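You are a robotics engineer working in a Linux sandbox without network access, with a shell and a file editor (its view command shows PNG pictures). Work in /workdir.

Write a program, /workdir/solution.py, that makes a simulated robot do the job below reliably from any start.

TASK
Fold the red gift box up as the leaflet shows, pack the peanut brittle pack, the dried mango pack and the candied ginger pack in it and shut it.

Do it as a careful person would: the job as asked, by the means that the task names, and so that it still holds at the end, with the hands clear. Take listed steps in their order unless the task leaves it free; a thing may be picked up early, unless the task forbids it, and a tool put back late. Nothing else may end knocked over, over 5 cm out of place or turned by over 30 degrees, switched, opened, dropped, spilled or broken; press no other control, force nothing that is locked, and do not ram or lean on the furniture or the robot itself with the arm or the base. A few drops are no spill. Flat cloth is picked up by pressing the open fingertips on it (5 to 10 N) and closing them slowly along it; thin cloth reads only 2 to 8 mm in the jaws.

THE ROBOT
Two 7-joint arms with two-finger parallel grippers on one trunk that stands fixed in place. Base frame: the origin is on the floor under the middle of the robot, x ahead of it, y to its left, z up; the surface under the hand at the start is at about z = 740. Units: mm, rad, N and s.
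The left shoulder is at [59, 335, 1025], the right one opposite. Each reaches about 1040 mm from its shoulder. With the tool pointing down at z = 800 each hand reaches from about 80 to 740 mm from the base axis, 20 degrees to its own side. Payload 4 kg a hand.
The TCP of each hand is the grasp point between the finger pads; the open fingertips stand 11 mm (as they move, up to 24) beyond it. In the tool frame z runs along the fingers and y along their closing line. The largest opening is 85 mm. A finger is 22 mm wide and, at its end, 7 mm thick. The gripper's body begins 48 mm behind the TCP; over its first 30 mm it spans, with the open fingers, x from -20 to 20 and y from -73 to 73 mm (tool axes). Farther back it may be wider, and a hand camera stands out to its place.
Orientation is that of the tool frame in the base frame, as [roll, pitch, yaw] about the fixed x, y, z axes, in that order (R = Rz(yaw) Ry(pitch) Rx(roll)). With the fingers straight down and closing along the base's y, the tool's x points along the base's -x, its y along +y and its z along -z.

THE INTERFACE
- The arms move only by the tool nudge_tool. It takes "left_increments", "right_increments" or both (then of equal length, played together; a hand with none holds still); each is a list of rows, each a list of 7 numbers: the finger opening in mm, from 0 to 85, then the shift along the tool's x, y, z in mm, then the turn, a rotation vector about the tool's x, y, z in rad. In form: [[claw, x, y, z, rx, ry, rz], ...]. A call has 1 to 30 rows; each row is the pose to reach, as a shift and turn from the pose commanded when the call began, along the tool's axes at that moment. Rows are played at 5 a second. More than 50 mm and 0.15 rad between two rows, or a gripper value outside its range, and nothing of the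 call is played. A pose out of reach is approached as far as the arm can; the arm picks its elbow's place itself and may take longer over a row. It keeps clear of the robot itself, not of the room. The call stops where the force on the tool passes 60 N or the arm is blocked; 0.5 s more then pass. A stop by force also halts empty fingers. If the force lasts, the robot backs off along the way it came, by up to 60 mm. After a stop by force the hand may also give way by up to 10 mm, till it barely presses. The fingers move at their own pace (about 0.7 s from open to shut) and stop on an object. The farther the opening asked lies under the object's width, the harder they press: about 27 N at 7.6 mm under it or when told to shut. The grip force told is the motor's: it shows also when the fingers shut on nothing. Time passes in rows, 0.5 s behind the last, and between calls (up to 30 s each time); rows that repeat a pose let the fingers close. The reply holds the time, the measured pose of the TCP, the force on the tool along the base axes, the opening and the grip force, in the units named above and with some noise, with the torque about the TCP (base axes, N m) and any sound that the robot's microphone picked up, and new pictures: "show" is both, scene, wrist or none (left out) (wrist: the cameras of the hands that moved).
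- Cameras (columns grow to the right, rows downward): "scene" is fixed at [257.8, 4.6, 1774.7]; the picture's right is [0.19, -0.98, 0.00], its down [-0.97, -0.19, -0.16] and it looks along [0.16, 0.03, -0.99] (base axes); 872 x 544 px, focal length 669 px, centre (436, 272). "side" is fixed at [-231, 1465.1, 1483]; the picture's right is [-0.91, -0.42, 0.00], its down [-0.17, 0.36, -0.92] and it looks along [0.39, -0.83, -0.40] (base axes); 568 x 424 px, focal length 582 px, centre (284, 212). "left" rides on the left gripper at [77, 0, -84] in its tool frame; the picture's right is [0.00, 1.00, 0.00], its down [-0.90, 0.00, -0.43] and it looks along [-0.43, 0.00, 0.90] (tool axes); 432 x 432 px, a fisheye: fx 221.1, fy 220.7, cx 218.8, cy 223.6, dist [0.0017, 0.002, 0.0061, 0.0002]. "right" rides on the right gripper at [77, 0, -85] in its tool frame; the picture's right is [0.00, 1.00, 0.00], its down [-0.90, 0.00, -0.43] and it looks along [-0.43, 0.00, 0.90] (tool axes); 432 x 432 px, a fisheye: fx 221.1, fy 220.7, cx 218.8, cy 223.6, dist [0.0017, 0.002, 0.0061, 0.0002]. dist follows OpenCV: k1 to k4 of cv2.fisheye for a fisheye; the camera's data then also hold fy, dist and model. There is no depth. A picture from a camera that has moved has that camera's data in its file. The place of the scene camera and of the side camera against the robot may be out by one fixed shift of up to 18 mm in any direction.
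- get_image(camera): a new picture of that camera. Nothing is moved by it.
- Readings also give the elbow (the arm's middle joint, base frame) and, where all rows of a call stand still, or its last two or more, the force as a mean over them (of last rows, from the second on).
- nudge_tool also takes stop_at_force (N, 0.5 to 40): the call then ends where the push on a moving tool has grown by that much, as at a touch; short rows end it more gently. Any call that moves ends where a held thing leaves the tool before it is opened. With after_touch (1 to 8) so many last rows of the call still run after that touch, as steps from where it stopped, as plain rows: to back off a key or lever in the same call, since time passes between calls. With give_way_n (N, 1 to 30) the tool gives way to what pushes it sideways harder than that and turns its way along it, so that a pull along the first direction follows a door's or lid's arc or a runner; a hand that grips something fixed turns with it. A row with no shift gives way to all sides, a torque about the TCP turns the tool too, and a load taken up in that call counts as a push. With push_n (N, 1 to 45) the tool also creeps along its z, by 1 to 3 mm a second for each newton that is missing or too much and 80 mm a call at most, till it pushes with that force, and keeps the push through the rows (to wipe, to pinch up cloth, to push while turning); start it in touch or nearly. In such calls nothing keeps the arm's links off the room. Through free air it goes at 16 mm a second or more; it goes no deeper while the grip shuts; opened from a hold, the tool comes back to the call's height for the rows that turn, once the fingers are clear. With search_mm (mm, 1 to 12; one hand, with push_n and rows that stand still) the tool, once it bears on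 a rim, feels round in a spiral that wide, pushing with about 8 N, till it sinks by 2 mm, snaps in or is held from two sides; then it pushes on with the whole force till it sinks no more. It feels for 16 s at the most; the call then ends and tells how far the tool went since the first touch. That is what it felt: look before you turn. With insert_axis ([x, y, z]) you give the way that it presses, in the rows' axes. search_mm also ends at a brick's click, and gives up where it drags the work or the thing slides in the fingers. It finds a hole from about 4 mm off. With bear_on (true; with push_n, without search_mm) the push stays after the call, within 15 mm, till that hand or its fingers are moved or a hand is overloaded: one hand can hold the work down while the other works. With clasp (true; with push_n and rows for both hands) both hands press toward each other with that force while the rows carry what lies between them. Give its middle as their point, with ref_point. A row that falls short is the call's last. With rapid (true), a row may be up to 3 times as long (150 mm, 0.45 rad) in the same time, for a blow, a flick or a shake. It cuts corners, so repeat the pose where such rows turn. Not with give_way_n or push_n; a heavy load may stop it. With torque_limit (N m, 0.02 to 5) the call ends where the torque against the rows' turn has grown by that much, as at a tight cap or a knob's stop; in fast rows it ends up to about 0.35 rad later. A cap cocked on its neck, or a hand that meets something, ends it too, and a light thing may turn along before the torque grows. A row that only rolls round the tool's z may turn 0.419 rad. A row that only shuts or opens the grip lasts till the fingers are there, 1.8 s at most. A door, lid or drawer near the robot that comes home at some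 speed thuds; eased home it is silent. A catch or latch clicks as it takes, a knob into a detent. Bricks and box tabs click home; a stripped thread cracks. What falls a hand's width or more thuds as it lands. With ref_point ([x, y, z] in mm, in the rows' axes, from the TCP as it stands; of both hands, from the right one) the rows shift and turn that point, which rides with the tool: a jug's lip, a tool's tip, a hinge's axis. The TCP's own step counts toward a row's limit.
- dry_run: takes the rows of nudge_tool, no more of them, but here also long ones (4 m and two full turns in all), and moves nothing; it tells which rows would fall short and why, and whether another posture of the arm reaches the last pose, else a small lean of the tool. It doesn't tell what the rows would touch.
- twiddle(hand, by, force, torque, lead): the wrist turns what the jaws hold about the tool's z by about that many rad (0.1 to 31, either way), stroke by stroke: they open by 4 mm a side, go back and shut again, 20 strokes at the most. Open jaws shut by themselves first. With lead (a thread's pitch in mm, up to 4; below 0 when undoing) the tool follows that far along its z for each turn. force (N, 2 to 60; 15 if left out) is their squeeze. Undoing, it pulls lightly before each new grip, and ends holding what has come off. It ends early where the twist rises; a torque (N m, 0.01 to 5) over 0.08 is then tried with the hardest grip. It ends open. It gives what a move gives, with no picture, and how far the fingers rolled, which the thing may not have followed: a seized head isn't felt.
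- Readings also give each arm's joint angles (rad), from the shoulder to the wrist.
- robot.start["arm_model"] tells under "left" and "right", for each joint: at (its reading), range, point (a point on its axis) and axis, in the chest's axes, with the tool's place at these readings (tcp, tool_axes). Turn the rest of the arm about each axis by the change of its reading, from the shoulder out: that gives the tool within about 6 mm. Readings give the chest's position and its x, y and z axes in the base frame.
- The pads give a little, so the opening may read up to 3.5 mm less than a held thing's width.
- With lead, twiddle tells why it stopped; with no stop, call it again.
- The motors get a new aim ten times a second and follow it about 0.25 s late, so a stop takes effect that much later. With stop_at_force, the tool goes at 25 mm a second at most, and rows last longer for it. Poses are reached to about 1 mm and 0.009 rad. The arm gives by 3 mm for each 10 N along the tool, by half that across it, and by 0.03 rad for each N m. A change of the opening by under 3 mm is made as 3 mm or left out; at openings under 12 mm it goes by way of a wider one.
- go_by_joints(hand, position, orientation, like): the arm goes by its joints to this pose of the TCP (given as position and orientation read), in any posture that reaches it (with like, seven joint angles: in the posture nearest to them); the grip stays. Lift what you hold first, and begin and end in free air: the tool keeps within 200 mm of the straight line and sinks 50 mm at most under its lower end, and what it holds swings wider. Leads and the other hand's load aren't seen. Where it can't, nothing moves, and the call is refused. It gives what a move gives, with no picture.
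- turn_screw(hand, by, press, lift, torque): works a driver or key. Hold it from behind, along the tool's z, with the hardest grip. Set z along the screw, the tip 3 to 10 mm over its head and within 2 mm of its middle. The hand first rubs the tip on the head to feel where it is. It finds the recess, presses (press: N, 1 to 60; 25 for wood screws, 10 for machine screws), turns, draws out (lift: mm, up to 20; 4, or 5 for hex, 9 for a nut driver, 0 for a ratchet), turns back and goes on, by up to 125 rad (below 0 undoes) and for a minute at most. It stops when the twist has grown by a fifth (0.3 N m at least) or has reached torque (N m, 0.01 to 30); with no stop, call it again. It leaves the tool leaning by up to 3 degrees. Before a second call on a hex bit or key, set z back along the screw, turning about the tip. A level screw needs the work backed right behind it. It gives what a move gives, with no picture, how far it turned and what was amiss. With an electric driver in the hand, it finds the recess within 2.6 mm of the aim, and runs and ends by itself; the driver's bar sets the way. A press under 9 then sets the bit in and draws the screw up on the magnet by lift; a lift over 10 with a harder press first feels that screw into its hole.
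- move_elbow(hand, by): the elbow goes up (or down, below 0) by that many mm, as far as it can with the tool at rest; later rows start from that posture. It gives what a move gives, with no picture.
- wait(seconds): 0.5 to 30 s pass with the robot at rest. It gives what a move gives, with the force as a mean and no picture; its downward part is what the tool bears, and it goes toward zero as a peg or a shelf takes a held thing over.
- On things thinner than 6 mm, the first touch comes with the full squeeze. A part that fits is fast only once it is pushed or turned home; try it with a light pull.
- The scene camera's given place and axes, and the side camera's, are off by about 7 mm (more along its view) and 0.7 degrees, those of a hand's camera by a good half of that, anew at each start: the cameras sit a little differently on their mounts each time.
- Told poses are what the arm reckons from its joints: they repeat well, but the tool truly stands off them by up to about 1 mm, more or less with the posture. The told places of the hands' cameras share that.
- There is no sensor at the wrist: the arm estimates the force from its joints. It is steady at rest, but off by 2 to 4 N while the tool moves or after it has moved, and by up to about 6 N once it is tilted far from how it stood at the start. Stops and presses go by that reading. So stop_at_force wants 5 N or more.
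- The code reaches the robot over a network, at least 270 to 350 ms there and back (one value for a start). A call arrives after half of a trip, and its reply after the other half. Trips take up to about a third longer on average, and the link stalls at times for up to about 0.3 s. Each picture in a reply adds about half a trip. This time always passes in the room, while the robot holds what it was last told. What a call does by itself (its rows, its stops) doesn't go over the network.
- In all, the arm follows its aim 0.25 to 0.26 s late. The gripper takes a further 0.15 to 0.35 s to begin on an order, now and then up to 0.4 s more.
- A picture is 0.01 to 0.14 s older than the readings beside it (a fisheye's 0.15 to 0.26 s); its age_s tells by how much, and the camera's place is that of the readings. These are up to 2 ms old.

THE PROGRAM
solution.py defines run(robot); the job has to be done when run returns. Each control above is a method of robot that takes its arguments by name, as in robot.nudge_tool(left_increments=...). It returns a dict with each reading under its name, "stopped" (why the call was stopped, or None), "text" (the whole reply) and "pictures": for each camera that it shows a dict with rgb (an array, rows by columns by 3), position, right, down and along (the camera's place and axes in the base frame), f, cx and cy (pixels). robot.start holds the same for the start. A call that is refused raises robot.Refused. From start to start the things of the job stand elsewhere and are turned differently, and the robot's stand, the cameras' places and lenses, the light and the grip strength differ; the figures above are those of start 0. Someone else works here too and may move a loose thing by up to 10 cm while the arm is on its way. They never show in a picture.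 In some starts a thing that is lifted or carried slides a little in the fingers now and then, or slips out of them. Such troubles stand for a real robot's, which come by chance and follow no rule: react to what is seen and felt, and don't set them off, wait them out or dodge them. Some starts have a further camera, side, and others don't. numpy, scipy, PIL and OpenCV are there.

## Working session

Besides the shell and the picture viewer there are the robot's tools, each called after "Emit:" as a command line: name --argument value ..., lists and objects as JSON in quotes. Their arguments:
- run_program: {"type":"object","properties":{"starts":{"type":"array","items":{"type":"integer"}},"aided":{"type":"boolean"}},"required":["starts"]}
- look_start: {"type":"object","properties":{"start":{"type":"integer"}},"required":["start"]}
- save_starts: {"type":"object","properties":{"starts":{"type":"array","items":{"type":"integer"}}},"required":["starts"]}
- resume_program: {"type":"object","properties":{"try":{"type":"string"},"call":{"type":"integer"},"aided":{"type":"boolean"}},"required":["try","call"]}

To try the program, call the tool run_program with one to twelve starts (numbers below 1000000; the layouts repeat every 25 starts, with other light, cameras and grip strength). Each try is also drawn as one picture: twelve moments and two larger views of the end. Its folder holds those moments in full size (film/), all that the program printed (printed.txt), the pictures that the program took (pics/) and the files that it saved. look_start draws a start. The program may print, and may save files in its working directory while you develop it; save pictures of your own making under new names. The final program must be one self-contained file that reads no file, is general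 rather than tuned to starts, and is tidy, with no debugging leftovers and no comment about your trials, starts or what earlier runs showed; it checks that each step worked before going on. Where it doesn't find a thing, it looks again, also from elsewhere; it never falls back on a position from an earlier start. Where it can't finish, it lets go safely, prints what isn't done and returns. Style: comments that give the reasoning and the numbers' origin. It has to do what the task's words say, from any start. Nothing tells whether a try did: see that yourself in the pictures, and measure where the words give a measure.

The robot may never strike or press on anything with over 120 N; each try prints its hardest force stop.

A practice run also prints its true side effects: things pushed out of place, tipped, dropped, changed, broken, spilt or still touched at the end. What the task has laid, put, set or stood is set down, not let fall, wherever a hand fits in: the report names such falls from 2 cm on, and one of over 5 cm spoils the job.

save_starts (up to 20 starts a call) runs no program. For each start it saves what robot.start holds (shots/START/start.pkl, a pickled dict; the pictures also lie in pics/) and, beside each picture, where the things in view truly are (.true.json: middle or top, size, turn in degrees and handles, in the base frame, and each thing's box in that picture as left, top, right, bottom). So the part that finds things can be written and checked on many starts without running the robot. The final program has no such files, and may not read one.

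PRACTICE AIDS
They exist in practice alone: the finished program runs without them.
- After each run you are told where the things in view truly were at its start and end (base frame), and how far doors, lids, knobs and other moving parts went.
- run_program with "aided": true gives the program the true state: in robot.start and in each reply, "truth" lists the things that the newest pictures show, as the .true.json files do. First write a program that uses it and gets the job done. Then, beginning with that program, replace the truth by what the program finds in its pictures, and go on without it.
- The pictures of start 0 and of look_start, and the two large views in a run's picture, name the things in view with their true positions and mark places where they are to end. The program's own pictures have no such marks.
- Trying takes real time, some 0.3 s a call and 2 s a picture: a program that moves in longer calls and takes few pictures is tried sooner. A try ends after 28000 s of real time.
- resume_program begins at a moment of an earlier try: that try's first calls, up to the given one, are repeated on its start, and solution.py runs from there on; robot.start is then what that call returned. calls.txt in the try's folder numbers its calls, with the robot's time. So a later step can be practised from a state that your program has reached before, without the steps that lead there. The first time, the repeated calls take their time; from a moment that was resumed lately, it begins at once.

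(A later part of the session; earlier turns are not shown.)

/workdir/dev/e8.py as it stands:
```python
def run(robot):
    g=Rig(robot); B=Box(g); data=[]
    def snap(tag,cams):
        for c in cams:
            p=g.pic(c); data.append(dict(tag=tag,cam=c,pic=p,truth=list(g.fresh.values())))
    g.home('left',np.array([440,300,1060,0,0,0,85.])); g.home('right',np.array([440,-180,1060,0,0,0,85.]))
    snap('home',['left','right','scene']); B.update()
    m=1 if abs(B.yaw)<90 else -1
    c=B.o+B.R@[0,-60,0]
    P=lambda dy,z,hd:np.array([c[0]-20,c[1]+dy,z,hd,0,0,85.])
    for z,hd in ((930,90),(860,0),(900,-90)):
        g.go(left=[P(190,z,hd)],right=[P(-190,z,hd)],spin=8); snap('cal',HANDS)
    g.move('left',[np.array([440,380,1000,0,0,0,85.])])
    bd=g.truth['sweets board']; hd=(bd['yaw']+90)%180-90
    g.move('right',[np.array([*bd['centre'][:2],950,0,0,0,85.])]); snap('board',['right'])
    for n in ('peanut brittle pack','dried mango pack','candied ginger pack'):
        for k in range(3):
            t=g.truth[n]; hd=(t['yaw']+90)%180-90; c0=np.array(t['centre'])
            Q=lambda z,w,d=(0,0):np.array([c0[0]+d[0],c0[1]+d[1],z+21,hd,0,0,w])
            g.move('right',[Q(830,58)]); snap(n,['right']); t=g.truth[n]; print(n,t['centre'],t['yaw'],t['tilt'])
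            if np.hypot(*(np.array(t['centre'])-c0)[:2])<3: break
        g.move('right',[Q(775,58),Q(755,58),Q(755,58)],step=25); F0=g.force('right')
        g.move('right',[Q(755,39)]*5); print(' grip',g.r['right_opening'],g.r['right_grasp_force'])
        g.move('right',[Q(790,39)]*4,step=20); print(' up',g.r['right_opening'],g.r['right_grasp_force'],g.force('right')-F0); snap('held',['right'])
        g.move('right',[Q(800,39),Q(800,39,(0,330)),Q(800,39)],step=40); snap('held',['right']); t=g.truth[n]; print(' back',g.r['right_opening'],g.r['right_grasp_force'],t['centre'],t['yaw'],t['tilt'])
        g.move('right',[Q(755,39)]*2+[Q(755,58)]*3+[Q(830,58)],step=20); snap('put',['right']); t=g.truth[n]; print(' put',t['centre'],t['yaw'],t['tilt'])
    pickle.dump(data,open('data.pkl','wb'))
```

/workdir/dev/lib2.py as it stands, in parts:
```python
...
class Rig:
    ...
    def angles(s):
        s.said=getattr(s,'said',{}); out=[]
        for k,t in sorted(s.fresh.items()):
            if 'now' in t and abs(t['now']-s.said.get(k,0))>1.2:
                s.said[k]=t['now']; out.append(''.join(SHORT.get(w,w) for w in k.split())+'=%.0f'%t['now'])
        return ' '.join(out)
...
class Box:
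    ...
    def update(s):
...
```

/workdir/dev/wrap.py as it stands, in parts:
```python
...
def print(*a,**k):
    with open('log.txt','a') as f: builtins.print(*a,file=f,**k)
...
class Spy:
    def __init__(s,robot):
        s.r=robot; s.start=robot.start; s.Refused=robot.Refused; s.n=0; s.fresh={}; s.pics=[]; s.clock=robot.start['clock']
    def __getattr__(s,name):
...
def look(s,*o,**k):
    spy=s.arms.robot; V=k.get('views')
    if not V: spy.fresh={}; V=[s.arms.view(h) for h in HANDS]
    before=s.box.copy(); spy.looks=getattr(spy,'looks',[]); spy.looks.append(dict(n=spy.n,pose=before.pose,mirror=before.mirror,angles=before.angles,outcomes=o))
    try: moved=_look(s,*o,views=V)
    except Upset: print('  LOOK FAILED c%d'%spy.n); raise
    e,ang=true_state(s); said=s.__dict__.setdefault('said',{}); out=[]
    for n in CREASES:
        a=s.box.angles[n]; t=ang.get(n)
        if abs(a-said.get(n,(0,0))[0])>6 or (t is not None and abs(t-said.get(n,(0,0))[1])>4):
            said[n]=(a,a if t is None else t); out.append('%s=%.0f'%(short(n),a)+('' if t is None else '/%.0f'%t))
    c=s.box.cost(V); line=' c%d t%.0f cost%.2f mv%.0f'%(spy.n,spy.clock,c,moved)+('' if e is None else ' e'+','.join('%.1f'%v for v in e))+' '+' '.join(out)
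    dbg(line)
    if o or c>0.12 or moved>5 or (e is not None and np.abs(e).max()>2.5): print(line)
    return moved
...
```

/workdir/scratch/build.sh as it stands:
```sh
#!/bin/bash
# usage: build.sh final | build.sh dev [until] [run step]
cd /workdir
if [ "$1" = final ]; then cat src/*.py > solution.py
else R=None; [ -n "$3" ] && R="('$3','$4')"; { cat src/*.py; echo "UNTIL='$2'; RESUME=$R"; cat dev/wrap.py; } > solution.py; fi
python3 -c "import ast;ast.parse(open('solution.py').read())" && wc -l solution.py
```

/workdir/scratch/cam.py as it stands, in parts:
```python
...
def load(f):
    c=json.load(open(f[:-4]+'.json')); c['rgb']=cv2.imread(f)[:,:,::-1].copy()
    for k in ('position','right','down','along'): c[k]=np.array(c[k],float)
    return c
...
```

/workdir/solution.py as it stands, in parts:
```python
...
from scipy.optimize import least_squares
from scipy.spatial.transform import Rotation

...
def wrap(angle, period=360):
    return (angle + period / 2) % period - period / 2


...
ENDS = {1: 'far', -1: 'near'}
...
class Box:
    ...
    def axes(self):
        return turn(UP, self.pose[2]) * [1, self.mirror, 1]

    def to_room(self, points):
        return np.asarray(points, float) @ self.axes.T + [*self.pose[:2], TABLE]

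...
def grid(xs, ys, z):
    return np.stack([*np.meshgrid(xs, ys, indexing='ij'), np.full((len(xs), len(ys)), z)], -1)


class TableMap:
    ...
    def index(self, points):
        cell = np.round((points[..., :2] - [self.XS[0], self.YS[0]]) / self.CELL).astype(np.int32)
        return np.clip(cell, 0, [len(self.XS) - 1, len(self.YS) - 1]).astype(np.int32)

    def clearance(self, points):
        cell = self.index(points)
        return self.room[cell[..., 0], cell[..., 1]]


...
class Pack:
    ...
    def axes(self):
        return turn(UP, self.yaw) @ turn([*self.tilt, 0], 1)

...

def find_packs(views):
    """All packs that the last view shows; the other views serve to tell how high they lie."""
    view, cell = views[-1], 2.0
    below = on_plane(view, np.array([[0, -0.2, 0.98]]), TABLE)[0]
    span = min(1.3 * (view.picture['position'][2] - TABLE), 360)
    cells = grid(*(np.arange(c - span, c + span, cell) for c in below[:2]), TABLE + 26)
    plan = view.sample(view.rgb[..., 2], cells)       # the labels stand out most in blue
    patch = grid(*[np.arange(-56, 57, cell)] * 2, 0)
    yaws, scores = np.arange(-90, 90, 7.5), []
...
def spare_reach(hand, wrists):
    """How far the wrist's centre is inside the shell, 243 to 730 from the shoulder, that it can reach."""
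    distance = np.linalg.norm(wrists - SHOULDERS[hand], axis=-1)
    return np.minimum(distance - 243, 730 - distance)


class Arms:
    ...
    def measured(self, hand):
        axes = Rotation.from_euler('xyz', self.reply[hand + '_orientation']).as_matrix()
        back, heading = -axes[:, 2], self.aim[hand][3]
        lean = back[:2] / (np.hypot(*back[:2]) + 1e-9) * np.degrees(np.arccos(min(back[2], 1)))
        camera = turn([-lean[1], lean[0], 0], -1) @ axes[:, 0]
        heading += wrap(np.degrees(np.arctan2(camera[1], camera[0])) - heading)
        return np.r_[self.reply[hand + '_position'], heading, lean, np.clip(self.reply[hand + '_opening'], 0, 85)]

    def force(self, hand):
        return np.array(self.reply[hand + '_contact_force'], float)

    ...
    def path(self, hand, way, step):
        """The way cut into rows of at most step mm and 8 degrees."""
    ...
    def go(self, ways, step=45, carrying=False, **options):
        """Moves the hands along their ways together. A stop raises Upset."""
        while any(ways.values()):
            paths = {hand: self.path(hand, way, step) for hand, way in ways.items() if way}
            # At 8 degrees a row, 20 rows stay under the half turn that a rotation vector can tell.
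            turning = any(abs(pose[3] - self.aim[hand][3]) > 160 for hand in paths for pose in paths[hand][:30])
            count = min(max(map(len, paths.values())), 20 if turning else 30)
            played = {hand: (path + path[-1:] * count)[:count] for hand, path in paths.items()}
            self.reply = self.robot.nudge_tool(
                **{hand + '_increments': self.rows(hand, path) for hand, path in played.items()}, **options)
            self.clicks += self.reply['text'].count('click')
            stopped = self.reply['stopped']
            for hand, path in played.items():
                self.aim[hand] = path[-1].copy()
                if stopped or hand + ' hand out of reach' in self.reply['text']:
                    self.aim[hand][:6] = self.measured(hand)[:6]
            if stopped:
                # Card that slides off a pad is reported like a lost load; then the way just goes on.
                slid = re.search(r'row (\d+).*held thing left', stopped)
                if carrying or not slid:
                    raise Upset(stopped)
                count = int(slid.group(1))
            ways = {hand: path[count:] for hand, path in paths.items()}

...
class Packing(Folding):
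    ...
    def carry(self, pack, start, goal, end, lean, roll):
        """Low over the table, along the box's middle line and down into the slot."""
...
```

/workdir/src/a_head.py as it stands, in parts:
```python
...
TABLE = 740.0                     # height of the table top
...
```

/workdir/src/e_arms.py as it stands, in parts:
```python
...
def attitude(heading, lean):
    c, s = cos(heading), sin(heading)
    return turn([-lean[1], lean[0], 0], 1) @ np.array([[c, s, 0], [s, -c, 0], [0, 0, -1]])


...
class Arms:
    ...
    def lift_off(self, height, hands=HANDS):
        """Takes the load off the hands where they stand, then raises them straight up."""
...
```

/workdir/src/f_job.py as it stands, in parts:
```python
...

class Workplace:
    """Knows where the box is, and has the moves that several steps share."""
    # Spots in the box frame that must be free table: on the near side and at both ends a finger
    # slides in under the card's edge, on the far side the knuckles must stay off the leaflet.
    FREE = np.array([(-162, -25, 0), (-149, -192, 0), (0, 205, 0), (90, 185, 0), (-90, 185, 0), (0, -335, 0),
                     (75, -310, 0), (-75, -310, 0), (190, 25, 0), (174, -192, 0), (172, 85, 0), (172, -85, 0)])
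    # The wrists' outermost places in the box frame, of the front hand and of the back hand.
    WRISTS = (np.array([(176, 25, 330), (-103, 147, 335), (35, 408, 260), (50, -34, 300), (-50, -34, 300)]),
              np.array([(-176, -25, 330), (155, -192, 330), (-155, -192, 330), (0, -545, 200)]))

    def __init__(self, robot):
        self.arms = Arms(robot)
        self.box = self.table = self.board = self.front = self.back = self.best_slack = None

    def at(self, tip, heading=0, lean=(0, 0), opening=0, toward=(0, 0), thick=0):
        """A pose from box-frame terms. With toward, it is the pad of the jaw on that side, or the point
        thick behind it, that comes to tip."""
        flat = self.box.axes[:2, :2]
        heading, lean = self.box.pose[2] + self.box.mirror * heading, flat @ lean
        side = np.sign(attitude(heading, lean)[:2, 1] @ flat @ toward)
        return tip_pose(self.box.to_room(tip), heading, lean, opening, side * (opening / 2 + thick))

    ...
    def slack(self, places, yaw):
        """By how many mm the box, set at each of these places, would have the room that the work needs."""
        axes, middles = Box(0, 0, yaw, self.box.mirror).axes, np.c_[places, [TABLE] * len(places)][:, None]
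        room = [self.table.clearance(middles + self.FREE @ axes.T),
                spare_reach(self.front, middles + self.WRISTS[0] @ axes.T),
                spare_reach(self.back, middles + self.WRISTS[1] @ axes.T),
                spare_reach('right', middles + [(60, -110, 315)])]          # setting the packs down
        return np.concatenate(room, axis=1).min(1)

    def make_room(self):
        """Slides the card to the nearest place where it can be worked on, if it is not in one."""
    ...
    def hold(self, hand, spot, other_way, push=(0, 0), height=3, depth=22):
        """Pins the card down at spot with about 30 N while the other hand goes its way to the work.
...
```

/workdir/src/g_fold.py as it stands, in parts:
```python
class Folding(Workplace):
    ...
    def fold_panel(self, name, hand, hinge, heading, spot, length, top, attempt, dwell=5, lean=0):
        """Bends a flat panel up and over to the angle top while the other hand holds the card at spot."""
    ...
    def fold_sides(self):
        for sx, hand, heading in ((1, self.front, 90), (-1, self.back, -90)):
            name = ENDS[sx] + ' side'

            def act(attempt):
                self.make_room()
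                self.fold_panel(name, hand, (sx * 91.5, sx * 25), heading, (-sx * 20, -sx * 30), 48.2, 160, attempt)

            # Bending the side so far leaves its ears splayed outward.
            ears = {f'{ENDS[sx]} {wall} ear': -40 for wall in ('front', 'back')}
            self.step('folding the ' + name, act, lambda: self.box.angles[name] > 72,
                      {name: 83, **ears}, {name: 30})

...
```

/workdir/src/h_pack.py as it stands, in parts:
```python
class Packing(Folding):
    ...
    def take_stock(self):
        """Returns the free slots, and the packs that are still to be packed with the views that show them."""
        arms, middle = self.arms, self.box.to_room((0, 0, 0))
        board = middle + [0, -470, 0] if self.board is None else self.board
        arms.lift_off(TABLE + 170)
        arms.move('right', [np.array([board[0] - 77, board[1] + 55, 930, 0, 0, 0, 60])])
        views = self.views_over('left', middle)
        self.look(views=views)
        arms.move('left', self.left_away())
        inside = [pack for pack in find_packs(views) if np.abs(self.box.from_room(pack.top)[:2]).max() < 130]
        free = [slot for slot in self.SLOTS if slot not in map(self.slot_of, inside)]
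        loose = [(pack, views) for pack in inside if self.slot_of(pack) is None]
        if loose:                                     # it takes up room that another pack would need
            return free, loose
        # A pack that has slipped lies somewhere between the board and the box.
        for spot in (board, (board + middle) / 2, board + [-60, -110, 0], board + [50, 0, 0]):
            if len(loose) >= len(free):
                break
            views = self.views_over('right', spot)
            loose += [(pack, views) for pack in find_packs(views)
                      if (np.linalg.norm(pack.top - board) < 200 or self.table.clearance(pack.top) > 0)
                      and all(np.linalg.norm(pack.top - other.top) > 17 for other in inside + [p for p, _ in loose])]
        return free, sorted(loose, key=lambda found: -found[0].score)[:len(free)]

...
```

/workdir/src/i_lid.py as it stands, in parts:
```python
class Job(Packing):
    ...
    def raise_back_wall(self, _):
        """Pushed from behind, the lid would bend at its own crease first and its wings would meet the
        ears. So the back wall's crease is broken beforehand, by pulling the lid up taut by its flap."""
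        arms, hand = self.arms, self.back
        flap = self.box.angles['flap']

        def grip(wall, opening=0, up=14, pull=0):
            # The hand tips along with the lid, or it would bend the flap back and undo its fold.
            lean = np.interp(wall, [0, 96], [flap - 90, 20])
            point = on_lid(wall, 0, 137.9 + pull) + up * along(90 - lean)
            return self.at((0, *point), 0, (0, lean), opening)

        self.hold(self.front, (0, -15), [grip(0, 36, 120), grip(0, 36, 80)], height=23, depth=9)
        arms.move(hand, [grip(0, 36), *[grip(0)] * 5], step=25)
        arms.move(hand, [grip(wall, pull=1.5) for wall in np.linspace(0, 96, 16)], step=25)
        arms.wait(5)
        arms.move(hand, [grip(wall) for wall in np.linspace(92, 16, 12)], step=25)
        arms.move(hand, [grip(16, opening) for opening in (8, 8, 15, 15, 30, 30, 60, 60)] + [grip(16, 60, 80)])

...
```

```bash
cd /workdir && python3 - <<'EOF'
p='src/f_job.py'; s=open(p).read()
a=s.index("    # The wrists' outermost"); b=s.index("    def __init__(self, robot):\n        self.arms = Arms")
s=s[:a]+'''    UNDER = grid(np.arange(-100, 101, 50), np.arange(-290, 171, 46), 0).reshape(-1, 3)
    # The wrists' outermost places in the box frame, of the front hand and of the back hand.
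    WRISTS = (np.array([(103, 147, 335), (-103, 147, 335), (35, 408, 260), (50, -34, 300), (-50, -34, 300)]),
              np.array([(-103, -147, 335), (155, -192, 330), (-155, -192, 330), (0, -335, 330), (0, -545, 200)]))

'''+s[b:]
s=s.replace('''        room = [self.table.clearance(middles + self.FREE @ axes.T),''','''        room = [self.table.clearance(middles + np.r_[self.FREE, self.UNDER] @ axes.T),''')
s=s.replace('''        return np.concatenate(room, axis=1).min(1)
''','''        room += [np.max(self.reach_for_side(sx, middles, axes), axis=0) for sx in ENDS]
        return np.concatenate(room, axis=1).min(1)

    def reach_for_side(self, sx, middles, axes):
        """Either hand can fold a side: the spare reach of the front hand and of the back hand."""
        return [spare_reach(hand, middles + axes @ (sx * 176, y, 330)) for hand, y in ((self.front, 25), (self.back, -25))]
''')
open(p,'w').write(s)
p='src/g_fold.py'; s=open(p).read()
s=s.replace('''        for sx, hand, heading in ((1, self.front, 90), (-1, self.back, -90)):
            name = ENDS[sx] + ' side'

            def act(attempt):
                self.make_room()
                self.fold_panel(name, hand, (sx * 91.5, sx * 25), heading, (-sx * 20, -sx * 30), 48.2, 160, attempt)
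''','''        for sx, end in ENDS.items():
            name = end + ' side'

            def act(attempt):
                self.make_room()
                front, back = self.reach_for_side(sx, self.box.to_room((0, 0, 0)), self.box.axes)
                hand, sy = (self.front, 1) if front > back else (self.back, -1)
                self.fold_panel(name, hand, (sx * 91.5, sy * 25), sy * 90, (-sx * 20, -sy * 30), 48.2, 160, attempt)
''').replace("f'{ENDS[sx]} {wall} ear': -40","f'{end} {wall} ear': -40")
open(p,'w').write(s)
p='dev/wrap.py'; s=open(p).read()
s=s.replace("s.pics=[];","s.pics=[]; s.looks=[];").replace("spy.looks=getattr(spy,'looks',[]); ","")
open(p,'w').write(s)
EOF
cat > scratch/mock.py <<'EOF'
"""kinematic stand-in: catches Python errors and row-limit violations"""
import sys,os,pickle,numpy as np
os.makedirs('/tmp/mock_start2',exist_ok=True); os.chdir('/tmp/mock_start2')
for f in ('log.txt','dbg.txt'):
    if os.path.exists(f): os.remove(f)
G={}; exec(compile(open('/workdir/solution.py').read().replace("RESUME=(","RESUME=None and ("),'solution.py','exec'),G); Rot=G['Rotation']
S=int(sys.argv[1]) if len(sys.argv)>1 else 2
D=pickle.load(open(f'/workdir/runs/031_start{S}/data.pkl','rb')); pics=[d for d in D if d['cam']!='scene']
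class R:
    class Refused(Exception): pass
    def __init__(s):
        s.p={'left':np.array([480,250,1020.]),'right':np.array([520,-140,1020.])}; s.R={h:G['attitude'](180,(0,0)) for h in s.p}; s.w={h:85 for h in s.p}; s.t=0; s.k=0; s.start=s.reply(); s.worst={}
    def reply(s,**k):
        r=dict(stopped=None,text='heard: click, click',clock=s.t,**k)
        for h in s.p: r.update({h+'_position':s.p[h].tolist(),h+'_orientation':Rot.from_matrix(s.R[h]).as_euler('xyz').tolist(),h+'_opening':42 if s.w[h]==39 else s.w[h],h+'_contact_force':[0,0,0],h+'_grasp_force':10})
        return r
    def nudge_tool(s,**k):
        n=[len(k[h+'_increments']) for h in s.p if h+'_increments' in k]; assert len(set(n))==1 and 1<=n[0]<=30,n
        for h in s.p:
            last=np.zeros(7); rows=k.get(h+'_increments')
            if not rows: continue
            for r in map(np.array,rows):
                assert 0<=r[0]<=85 and np.linalg.norm(r[1:4]-last[1:4])<=50 and (Rot.from_rotvec(last[4:]).inv()*Rot.from_rotvec(r[4:])).magnitude()<=0.15,(r,last); last=r
                w=s.p[h]+s.R[h]@r[1:4]-309*(s.R[h]@Rot.from_rotvec(r[4:]).as_matrix())[:,2]; sp=G['spare_reach'](h,w)
                if sp<0:
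                    f=sys._getframe(); st=[]
                    while f: st.append(f.f_code.co_name); f=f.f_back
                    key=(h,[x for x in st if x not in('nudge_tool','g','go','move')][0]); s.worst[key]=min(s.worst.get(key,0),round(sp))
            s.p[h]=s.p[h]+s.R[h]@last[1:4]; s.R[h]=s.R[h]@Rot.from_rotvec(last[4:]).as_matrix(); s.w[h]=last[0]
        s.t+=n[0]/5+0.9; return s.reply()
    def go_by_joints(s,hand,position,orientation,like): s.p[hand]=np.array(position); s.R[hand]=Rot.from_euler('xyz',orientation).as_matrix(); s.t+=6; return s.reply()
    def wait(s,seconds): s.t+=seconds; return s.reply()
    def get_image(s,camera): s.k+=1; s.t+=0.5; return s.reply(pictures={camera:pics[min(s.k-1,8)]['pic']})
def look(s,*o,views=None):
    if o: s.box.angles.update(o[0])
    return 0
G['_look']=look; G['Workplace'].lag=lambda s,h:np.array([0,0,9.])
if '_slide' not in G: G['Workplace'].look=look
W=G['Packing']; real=G['find_packs']; state=dict(done=0,k=0); over=W.views_over; carry=W.carry
def views_over(s,h,spot): state['job']=s; state['h']=h; return over(s,h,spot)
def carry2(s,*a): carry(s,*a); state['done']+=1
def find(views):
    if 'job' not in state: return real(views)
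    j=state['job']; P=G['Pack']; T=[t for t in pics[8]['truth'] if 'pack' in t['name']]
    out=[P(j.box.to_room((x,-4,23)),j.box.pose[2]+90) for x in W.SLOTS[:state['done']]] if state['h']=='left' else [P(np.add(t['centre'],[0,0,10]),t['yaw']) for t in T[state['done']:]]
    for p in out: p.score=0.9
    G['Pack'].fitted=lambda s,v:(setattr(s,'score',0.9),s)[1]
    return out
W.views_over=views_over; W.carry=carry2; G['find_packs']=find
r=R(); G['run'](r)
if os.path.exists('log.txt'): print(''.join(l for l in open('log.txt') if not l.startswith((' c','slid','  TEXT','  .'))))
print('t',r.t,r.worst)
EOF
scratch/build.sh dev; for s in 2 4 9 20; do python3 scratch/mock.py $s; done
```

```text
1220 solution.py
box [337.  224.1   3.8] -1 board [ 363.8 -155.8  769.4] e None slack -104
 slide [337.  224.1   3.8] [ 28.   30.  -19.2] slack -104
DONE
end c318 t597

t 596.7000000000004 {('left', 'click_tabs'): -1}
box [353.9 330.7   0.9] -1 board [ 333.4 -162.8  773.4] e None slack -51
 slide [353.9 330.7   0.9] [ 12.  -70.  -15.9] slack -51
DONE
end c318 t592

t 592.1000000000003 {('left', 'click_tabs'): -7}
box [391.2 238.2 -17.2] 1 board [ 442.6 -217.9  766.9] e None slack -45
 slide [391.2 238.2 -17.2] [-8.  30.  10.8] slack -45
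DONE
end c318 t588

t 587.5000000000005 {('right', 'raise_back_wall'): -52}
box [345.2 205.2  -9.3] 1 board [ 323.3 -219.3  769.6] e None slack -36
 slide [345.2 205.2  -9.3] [48.   0.   0.3] slack -36
DONE
end c320 t603

t 602.9000000000002 {('right', 'lift_off'): -11, ('right', 'raise_back_wall'): -4}
```

```bash
cd /workdir && python3 - <<'EOF'
p='src/f_job.py'; s=open(p).read()
s=s.replace("""np.array([(-103, -147, 335), (155, -192, 330), (-155, -192, 330), (0, -335, 330), (0, -545, 200)]))""","""np.array([(-103, -147, 335), (-108, -90, 330), (155, -192, 330), (-155, -192, 330), (0, -335, 330),
                        (0, -175, 520), (0, -545, 200)]))""")
open(p,'w').write(s)
p='src/h_pack.py'; s=open(p).read()
s=s.replace("arms.lift_off(TABLE + 170)","arms.lift_off(TABLE + 105)")
open(p,'w').write(s)
p='src/i_lid.py'; s=open(p).read()
s=s.replace("""            lean = np.interp(wall, [0, 96], [flap - 90, 20])
""","""            # It keeps 14 degrees of it: a crease springs back by 46 from the least angle that it had.
            lean = max(flap - 90, wall - 76)
""").replace("""        self.hold(self.front, (0, -15)""","""        def wrist(pose):
            return pose[:3] - 309 * attitude(pose[3], pose[4:6])[:, 2]

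        top = max([66] + [wall for wall in range(66, 97, 3) if spare_reach(hand, wrist(grip(wall))) > 8])
        self.hold(self.front, (0, -15)""").replace("np.linspace(0, 96, 16)","np.linspace(0, top, 16)").replace("np.linspace(92, 16, 12)","np.linspace(top - 4, 16, 12)")
open(p,'w').write(s)
EOF
scratch/build.sh dev; for s in 2 9 20; do python3 scratch/mock.py $s | tail -1; done
```

```text
1226 solution.py
t 598.3000000000005 {}
t 586.9000000000005 {}
t 603.1000000000003 {}
```

Emit:
run_program --starts '[3,2,5]' --aided true

```text
start 3: the program ran to its end; ended at 731 s after 341 calls; force stops 0; side effects: none; picture: runs/033_start3/film.png
truly, at the start (base frame, mm): red gift box middle [492.0, 104.0, 741.0], turned 179.0 degrees; peanut brittle pack middle [470.0, -300.0, 758.0], turned -119.0 degrees; red gift box inside top [492.0, 102.0, 743.0], turned 179.0 degrees; dried mango pack middle [539.0, -338.0, 758.0], turned -119.0 degrees; candied ginger pack middle [607.0, -376.0, 758.0], turned -119.0 degrees; sweets board middle [539.0, -338.0, 744.0], turned -119.0 degrees; red gift box lid flap middle [486.0, -175.0, 741.0], turned to 0.0 degrees (shut 90.0, open 0.0); red gift box left lid wing middle [593.0, -92.0, 741.0], turned to 0.0 degrees (shut 90.0, open 0.0); red gift box lid middle [488.0, -87.0, 741.0], turned to -0.0 degrees (shut 90.0, open 0.0); red gift box right side middle [377.0, 107.0, 741.0], turned to 0.0 degrees (shut 90.0, open 0.0); red gift box back wall middle [490.0, 6.0, 741.0], turned to -0.0 degrees (shut 90.0, open 0.0); red gift box front wall middle [495.0, 202.0, 741.0], turned to -0.0 degrees (shut 90.0, open 0.0); red gift box right back ear middle [375.0, 9.0, 741.0], turned to 0.0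 degrees (shut 90.0, open 0.0); red gift box right front ear middle [379.0, 207.0, 741.0], turned to -0.0 degrees (shut 90.0, open 0.0); red gift box wall top middle [495.0, 230.0, 741.0], turned to -0.0 degrees (shut 90.0, open 0.0); red gift box right lid wing middle [383.0, -88.0, 741.0], turned to 0.0 degrees (shut 90.0, open 0.0)
truly, at the end (base frame, mm): red gift box middle [524.0, 122.0, 741.0], turned 178.0 degrees; peanut brittle pack middle [582.0, 114.0, 753.0], turned -92.0 degrees; red gift box inside top [524.0, 121.0, 743.0], turned 178.0 degrees; dried mango pack middle [465.0, 120.0, 753.0], turned -92.0 degrees; candied ginger pack middle [523.0, 120.0, 753.0], turned -91.0 degrees; red gift box lid flap middle [522.0, 67.0, 926.0], turned to 33.8 degrees (shut 90.0, open 0.0); red gift box lid middle [521.0, 36.0, 846.0], turned to 52.1 degrees (shut 90.0, open 0.0); red gift box right lid wing middle [436.0, 57.0, 845.0], turned to 94.0 degrees (shut 90.0, open 0.0); red gift box wall top middle [526.0, 193.0, 790.0], turned to 80.4 degrees (shut 90.0, open 0.0); red gift box left lid wing middle [608.0, 51.0, 845.0], turned to 93.2 degrees (shut 90.0, open 0.0); red gift box right back ear middle [457.0, 52.0, 766.0], turned to 86.4 degrees (shut 90.0, open 0.0); red gift box back wall middle [521.0, 34.0, 761.0], turned to 51.9 degrees (shut 90.0, open 0.0); red gift box right front ear middle [464.0, 195.0, 766.0], turned to 89.6 degrees (shut 90.0, open 0.0); red gift box front wall middle [526.0, 197.0, 766.0], turned to 89.5 degrees (shut 90.0, open 0.0); red gift box inner wall middle [526.0, 190.0, 767.0], turned to 98.6 degrees (shut 90.0, open 0.0); red gift box left back ear middle [587.0, 48.0, 766.0], turned to 86.4 degrees (shut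 90.0, open 0.0)
truly, parts that move: red gift box lid flap turns from 90 (shut) to 0 (open) degrees: 0 at the start, 0 to 139.6 on the way, 33.8 at the end; red gift box left lid wing turns from 90 (shut) to 0 (open) degrees: 0 at the start, 0 to 163.8 on the way, 93.2 at the end; red gift box lid turns from 90 (shut) to 0 (open) degrees: -0 at the start, -2 to 87.4 on the way, 52.1 at the end; red gift box right side turns from 90 (shut) to 0 (open) degrees: 0 at the start, 0 to 160.1 on the way, 89 at the end; red gift box back wall turns from 90 (shut) to 0 (open) degrees: -0 at the start, -0.2 to 90.6 on the way, 51.9 at the end; red gift box front wall turns from 90 (shut) to 0 (open) degrees: -0 at the start, -0 to 90.7 on the way, 89.5 at the end; red gift box right back ear turns from 90 (shut) to 0 (open) degrees: 0 at the start, -76.1 to 148.5 on the way, 86.4 at the end; red gift box right front ear turns from 90 (shut) to 0 (open) degrees: -0 at the start, -76.1 to 146.9 on the way, 89.6 at the end

start 2: the program ran to its end; ended at 383 s after 192 calls; force stops 0; side effects: none; picture: runs/033_start2/film.png
truly, at the start (base frame, mm): red gift box middle [337.0, 224.0, 741.0], turned 4.0 degrees; peanut brittle pack middle [291.0, -127.0, 758.0], turned -113.0 degrees; red gift box inside top [337.0, 226.0, 743.0], turned 4.0 degrees; dried mango pack middle [363.0, -157.0, 758.0], turned -113.0 degrees; candied ginger pack middle [435.0, -187.0, 758.0], turned -113.0 degrees; gift box leaflet middle [674.0, 181.0, 873.0], turned -109.0 degrees; red gift box right side middle [453.0, 232.0, 741.0], turned to 0.0 degrees (shut 90.0, open 0.0); sweets board middle [363.0, -157.0, 744.0], turned -113.0 degrees; red gift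 box right back ear middle [446.0, 329.0, 741.0], turned to 0.0 degrees (shut 90.0, open 0.0); yellow t-shirt middle [691.0, -267.0, 772.0], its own corners (two of the hem, then the upper outer ends) [[589.0, -294.0, 742.0], [678.0, -309.0, 741.0], [764.0, -339.0, 743.0], [653.0, -174.0, 741.0]], the middle of its top edge [787.0, -233.0, 749.0], 23% lying open; red gift box right front ear middle [459.0, 132.0, 741.0], turned to -0.0 degrees (shut 90.0, open 0.0); red gift box back wall middle [331.0, 322.0, 741.0], turned to -0.0 degrees (shut 90.0, open 0.0); red gift box front wall middle [344.0, 126.0, 741.0], turned to -0.0 degrees (shut 90.0, open 0.0); red gift box right lid wing middle [429.0, 425.0, 741.0], turned to 0.0 degrees (shut 90.0, open 0.0); red gift box wall top middle [346.0, 98.0, 741.0], turned to -0.0 degrees (shut 90.0, open 0.0); red gift box inner wall middle [347.0, 72.0, 741.0], turned to 0.0 degrees (shut 90.0, open 0.0)
truly, at the end (base frame, mm): red gift box middle [386.0, 251.0, 742.0], turned -15.0 degrees; peanut brittle pack middle [291.0, -127.0, 758.0], turned -113.0 degrees; red gift box inside top [387.0, 253.0, 743.0], turned -15.0 degrees; dried mango pack middle [363.0, -157.0, 758.0], turned -113.0 degrees; candied ginger pack middle [435.0, -187.0, 758.0], turned -113.0 degrees; red gift box inner wall middle [347.0, 107.0, 753.0], turned to 27.1 degrees (shut 90.0, open 0.0); red gift box left front ear middle [305.0, 196.0, 767.0], turned to 82.6 degrees (shut 90.0, open 0.0); red gift box left back ear middle [342.0, 341.0, 767.0], turned to 81.8 degrees (shut 90.0, open 0.0); red gift box lid middle [436.0, 436.0, 742.0], turned to -0.0 degrees (shut 90.0, open 0.0); red gift box left lid wing middle [335.0, 466.0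, 742.0], turned to 0.1 degrees (shut 90.0, open 0.0); red gift box wall top middle [353.0, 130.0, 742.0], turned to 1.0 degrees (shut 90.0, open 0.0); red gift box front wall middle [361.0, 156.0, 742.0], turned to 0.1 degrees (shut 90.0, open 0.0); red gift box back wall middle [412.0, 346.0, 742.0], turned to 0.0 degrees (shut 90.0, open 0.0); red gift box right front ear middle [428.0, 163.0, 767.0], turned to 82.2 degrees (shut 90.0, open 0.0); red gift box right back ear middle [469.0, 305.0, 767.0], turned to 83.5 degrees (shut 90.0, open 0.0); red gift box lid flap middle [459.0, 521.0, 742.0], turned to 0.0 degrees (shut 90.0, open 0.0)
truly, parts that move: red gift box right side turns from 90 (shut) to 0 (open) degrees: 0 at the start, 0 to 159.8 on the way, 87.2 at the end; red gift box right back ear turns from 90 (shut) to 0 (open) degrees: 0 at the start, -75.2 to 150.1 on the way, 83.5 at the end; red gift box right front ear turns from 90 (shut) to 0 (open) degrees: -0 at the start, -75.3 to 148.2 on the way, 82.2 at the end; red gift box back wall turns from 90 (shut) to 0 (open) degrees: -0 at the start, -0 to -0 on the way, 0 at the end; red gift box front wall turns from 90 (shut) to 0 (open) degrees: -0 at the start, -0.1 to 0.1 on the way, 0.1 at the end; red gift box right lid wing turns from 90 (shut) to 0 (open) degrees: 0 at the start, 0 to 0 on the way, 0 at the end; red gift box wall top turns from 90 (shut) to 0 (open) degrees: -0 at the start, -0 to 9 on the way, 1 at the end; red gift box inner wall turns from 90 (shut) to 0 (open) degrees: 0 at the start, 0 to 58.4 on the way, 27.1 at the end

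start 5: the program ran to its end; ended at 716 s after 411 calls; force stops 0; side effects: gift box is still touched; gift box back is still touched; gift box lid is still touched; gift box right dust is still touched; picture: runs/033_start5/film.png
truly, at the start (base frame, mm): red gift box middle [461.0, 304.0, 741.0], turned 179.0 degrees; peanut brittle pack middle [481.0, -107.0, 758.0], turned -159.0 degrees; red gift box inside top [461.0, 303.0, 743.0], turned 179.0 degrees; dried mango pack middle [508.0, -180.0, 758.0], turned -159.0 degrees; candied ginger pack middle [536.0, -253.0, 758.0], turned -159.0 degrees; red gift box back wall middle [459.0, 206.0, 741.0], turned to -0.0 degrees (shut 90.0, open 0.0); red gift box left back ear middle [575.0, 205.0, 741.0], turned to 0.0 degrees (shut 90.0, open 0.0); red gift box lid middle [458.0, 113.0, 741.0], turned to -0.0 degrees (shut 90.0, open 0.0); red gift box left side middle [576.0, 303.0, 741.0], turned to 0.0 degrees (shut 90.0, open 0.0); red gift box left lid wing middle [563.0, 109.0, 741.0], turned to 0.0 degrees (shut 90.0, open 0.0); gift box leaflet middle [749.0, 218.0, 873.0], turned -79.0 degrees; red gift box right back ear middle [344.0, 208.0, 741.0], turned to 0.0 degrees (shut 90.0, open 0.0); sweets board middle [508.0, -180.0, 744.0], turned -159.0 degrees; red gift box right side middle [345.0, 306.0, 741.0], turned to 0.0 degrees (shut 90.0, open 0.0); red gift box right lid wing middle [352.0, 112.0, 741.0], turned to 0.0 degrees (shut 90.0, open 0.0); red gift box front wall middle [462.0, 403.0, 741.0], turned to -0.0 degrees (shut 90.0, open 0.0)
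truly, at the end (base frame, mm): red gift box middle [198.0, 174.0, 742.0], turned -169.0 degrees; peanut brittle pack middle [481.0, -107.0, 758.0], turned -159.0 degrees; red gift box inside top [198.0, 172.0, 743.0], turned -169.0 degrees; dried mango pack middle [508.0, -180.0, 758.0], turned -159.0 degrees; candied ginger pack middle [536.0, -253.0, 758.0], turned -159.0 degrees; red gift box inner wall middle [180.0, 263.0, 793.0], turned to 50.6 degrees (shut 90.0, open 0.0); red gift box wall top middle [176.0, 282.0, 776.0], turned to 53.8 degrees (shut 90.0, open 0.0); red gift box left front ear middle [245.0, 257.0, 765.0], turned to 86.9 degrees (shut 90.0, open 0.0); red gift box front wall middle [180.0, 265.0, 757.0], turned to 39.7 degrees (shut 90.0, open 0.0); red gift box left side middle [287.0, 192.0, 766.0], turned to 90.4 degrees (shut 90.0, open 0.0); red gift box right front ear middle [123.0, 233.0, 765.0], turned to 87.1 degrees (shut 90.0, open 0.0); red gift box right side middle [108.0, 156.0, 766.0], turned to 90.6 degrees (shut 90.0, open 0.0); red gift box left back ear middle [276.0, 113.0, 765.0], turned to 81.4 degrees (shut 90.0, open 0.0); red gift box right back ear middle [149.0, 88.0, 765.0], turned to 81.6 degrees (shut 90.0, open 0.0); red gift box right lid wing middle [133.0, -37.0, 742.0], turned to 0.0 degrees (shut 90.0, open 0.0); red gift box back wall middle [217.0, 77.0, 742.0], turned to -0.0 degrees (shut 90.0, open 0.0)
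truly, parts that move: red gift box back wall turns from 90 (shut) to 0 (open) degrees: -0 at the start, -1.3 to 5.7 on the way, -0 at the end; red gift box left back ear turns from 90 (shut) to 0 (open) degrees: 0 at the start, -73.7 to 148 on the way, 81.4 at the end; red gift box lid turns from 90 (shut) to 0 (open) degrees: -0 at the start, -0.1 to 5.1 on the way, 0 at the end; red gift box left side turns from 90 (shut) to 0 (open) degrees: 0 at the start, 0 to 159.3 on the way, 90.4 at the end; red gift box left lid wing turns from 90 (shut) to 0 (open) degrees: 0 at the start, 0 to 0.2 on the way, 0.2 at the end; red gift box right back ear turns from 90 (shut) to 0 (open) degrees: 0 at the start, -74.1 to 147.8 on the way, 81.6 at the end; red gift box right side turns from 90 (shut) to 0 (open) degrees: 0 at the start, 0 to 159.5 on the way, 90.6 at the end; red gift box right lid wing turns from 90 (shut) to 0 (open) degrees: 0 at the start, 0 to 0 on the way, 0 at the end
```

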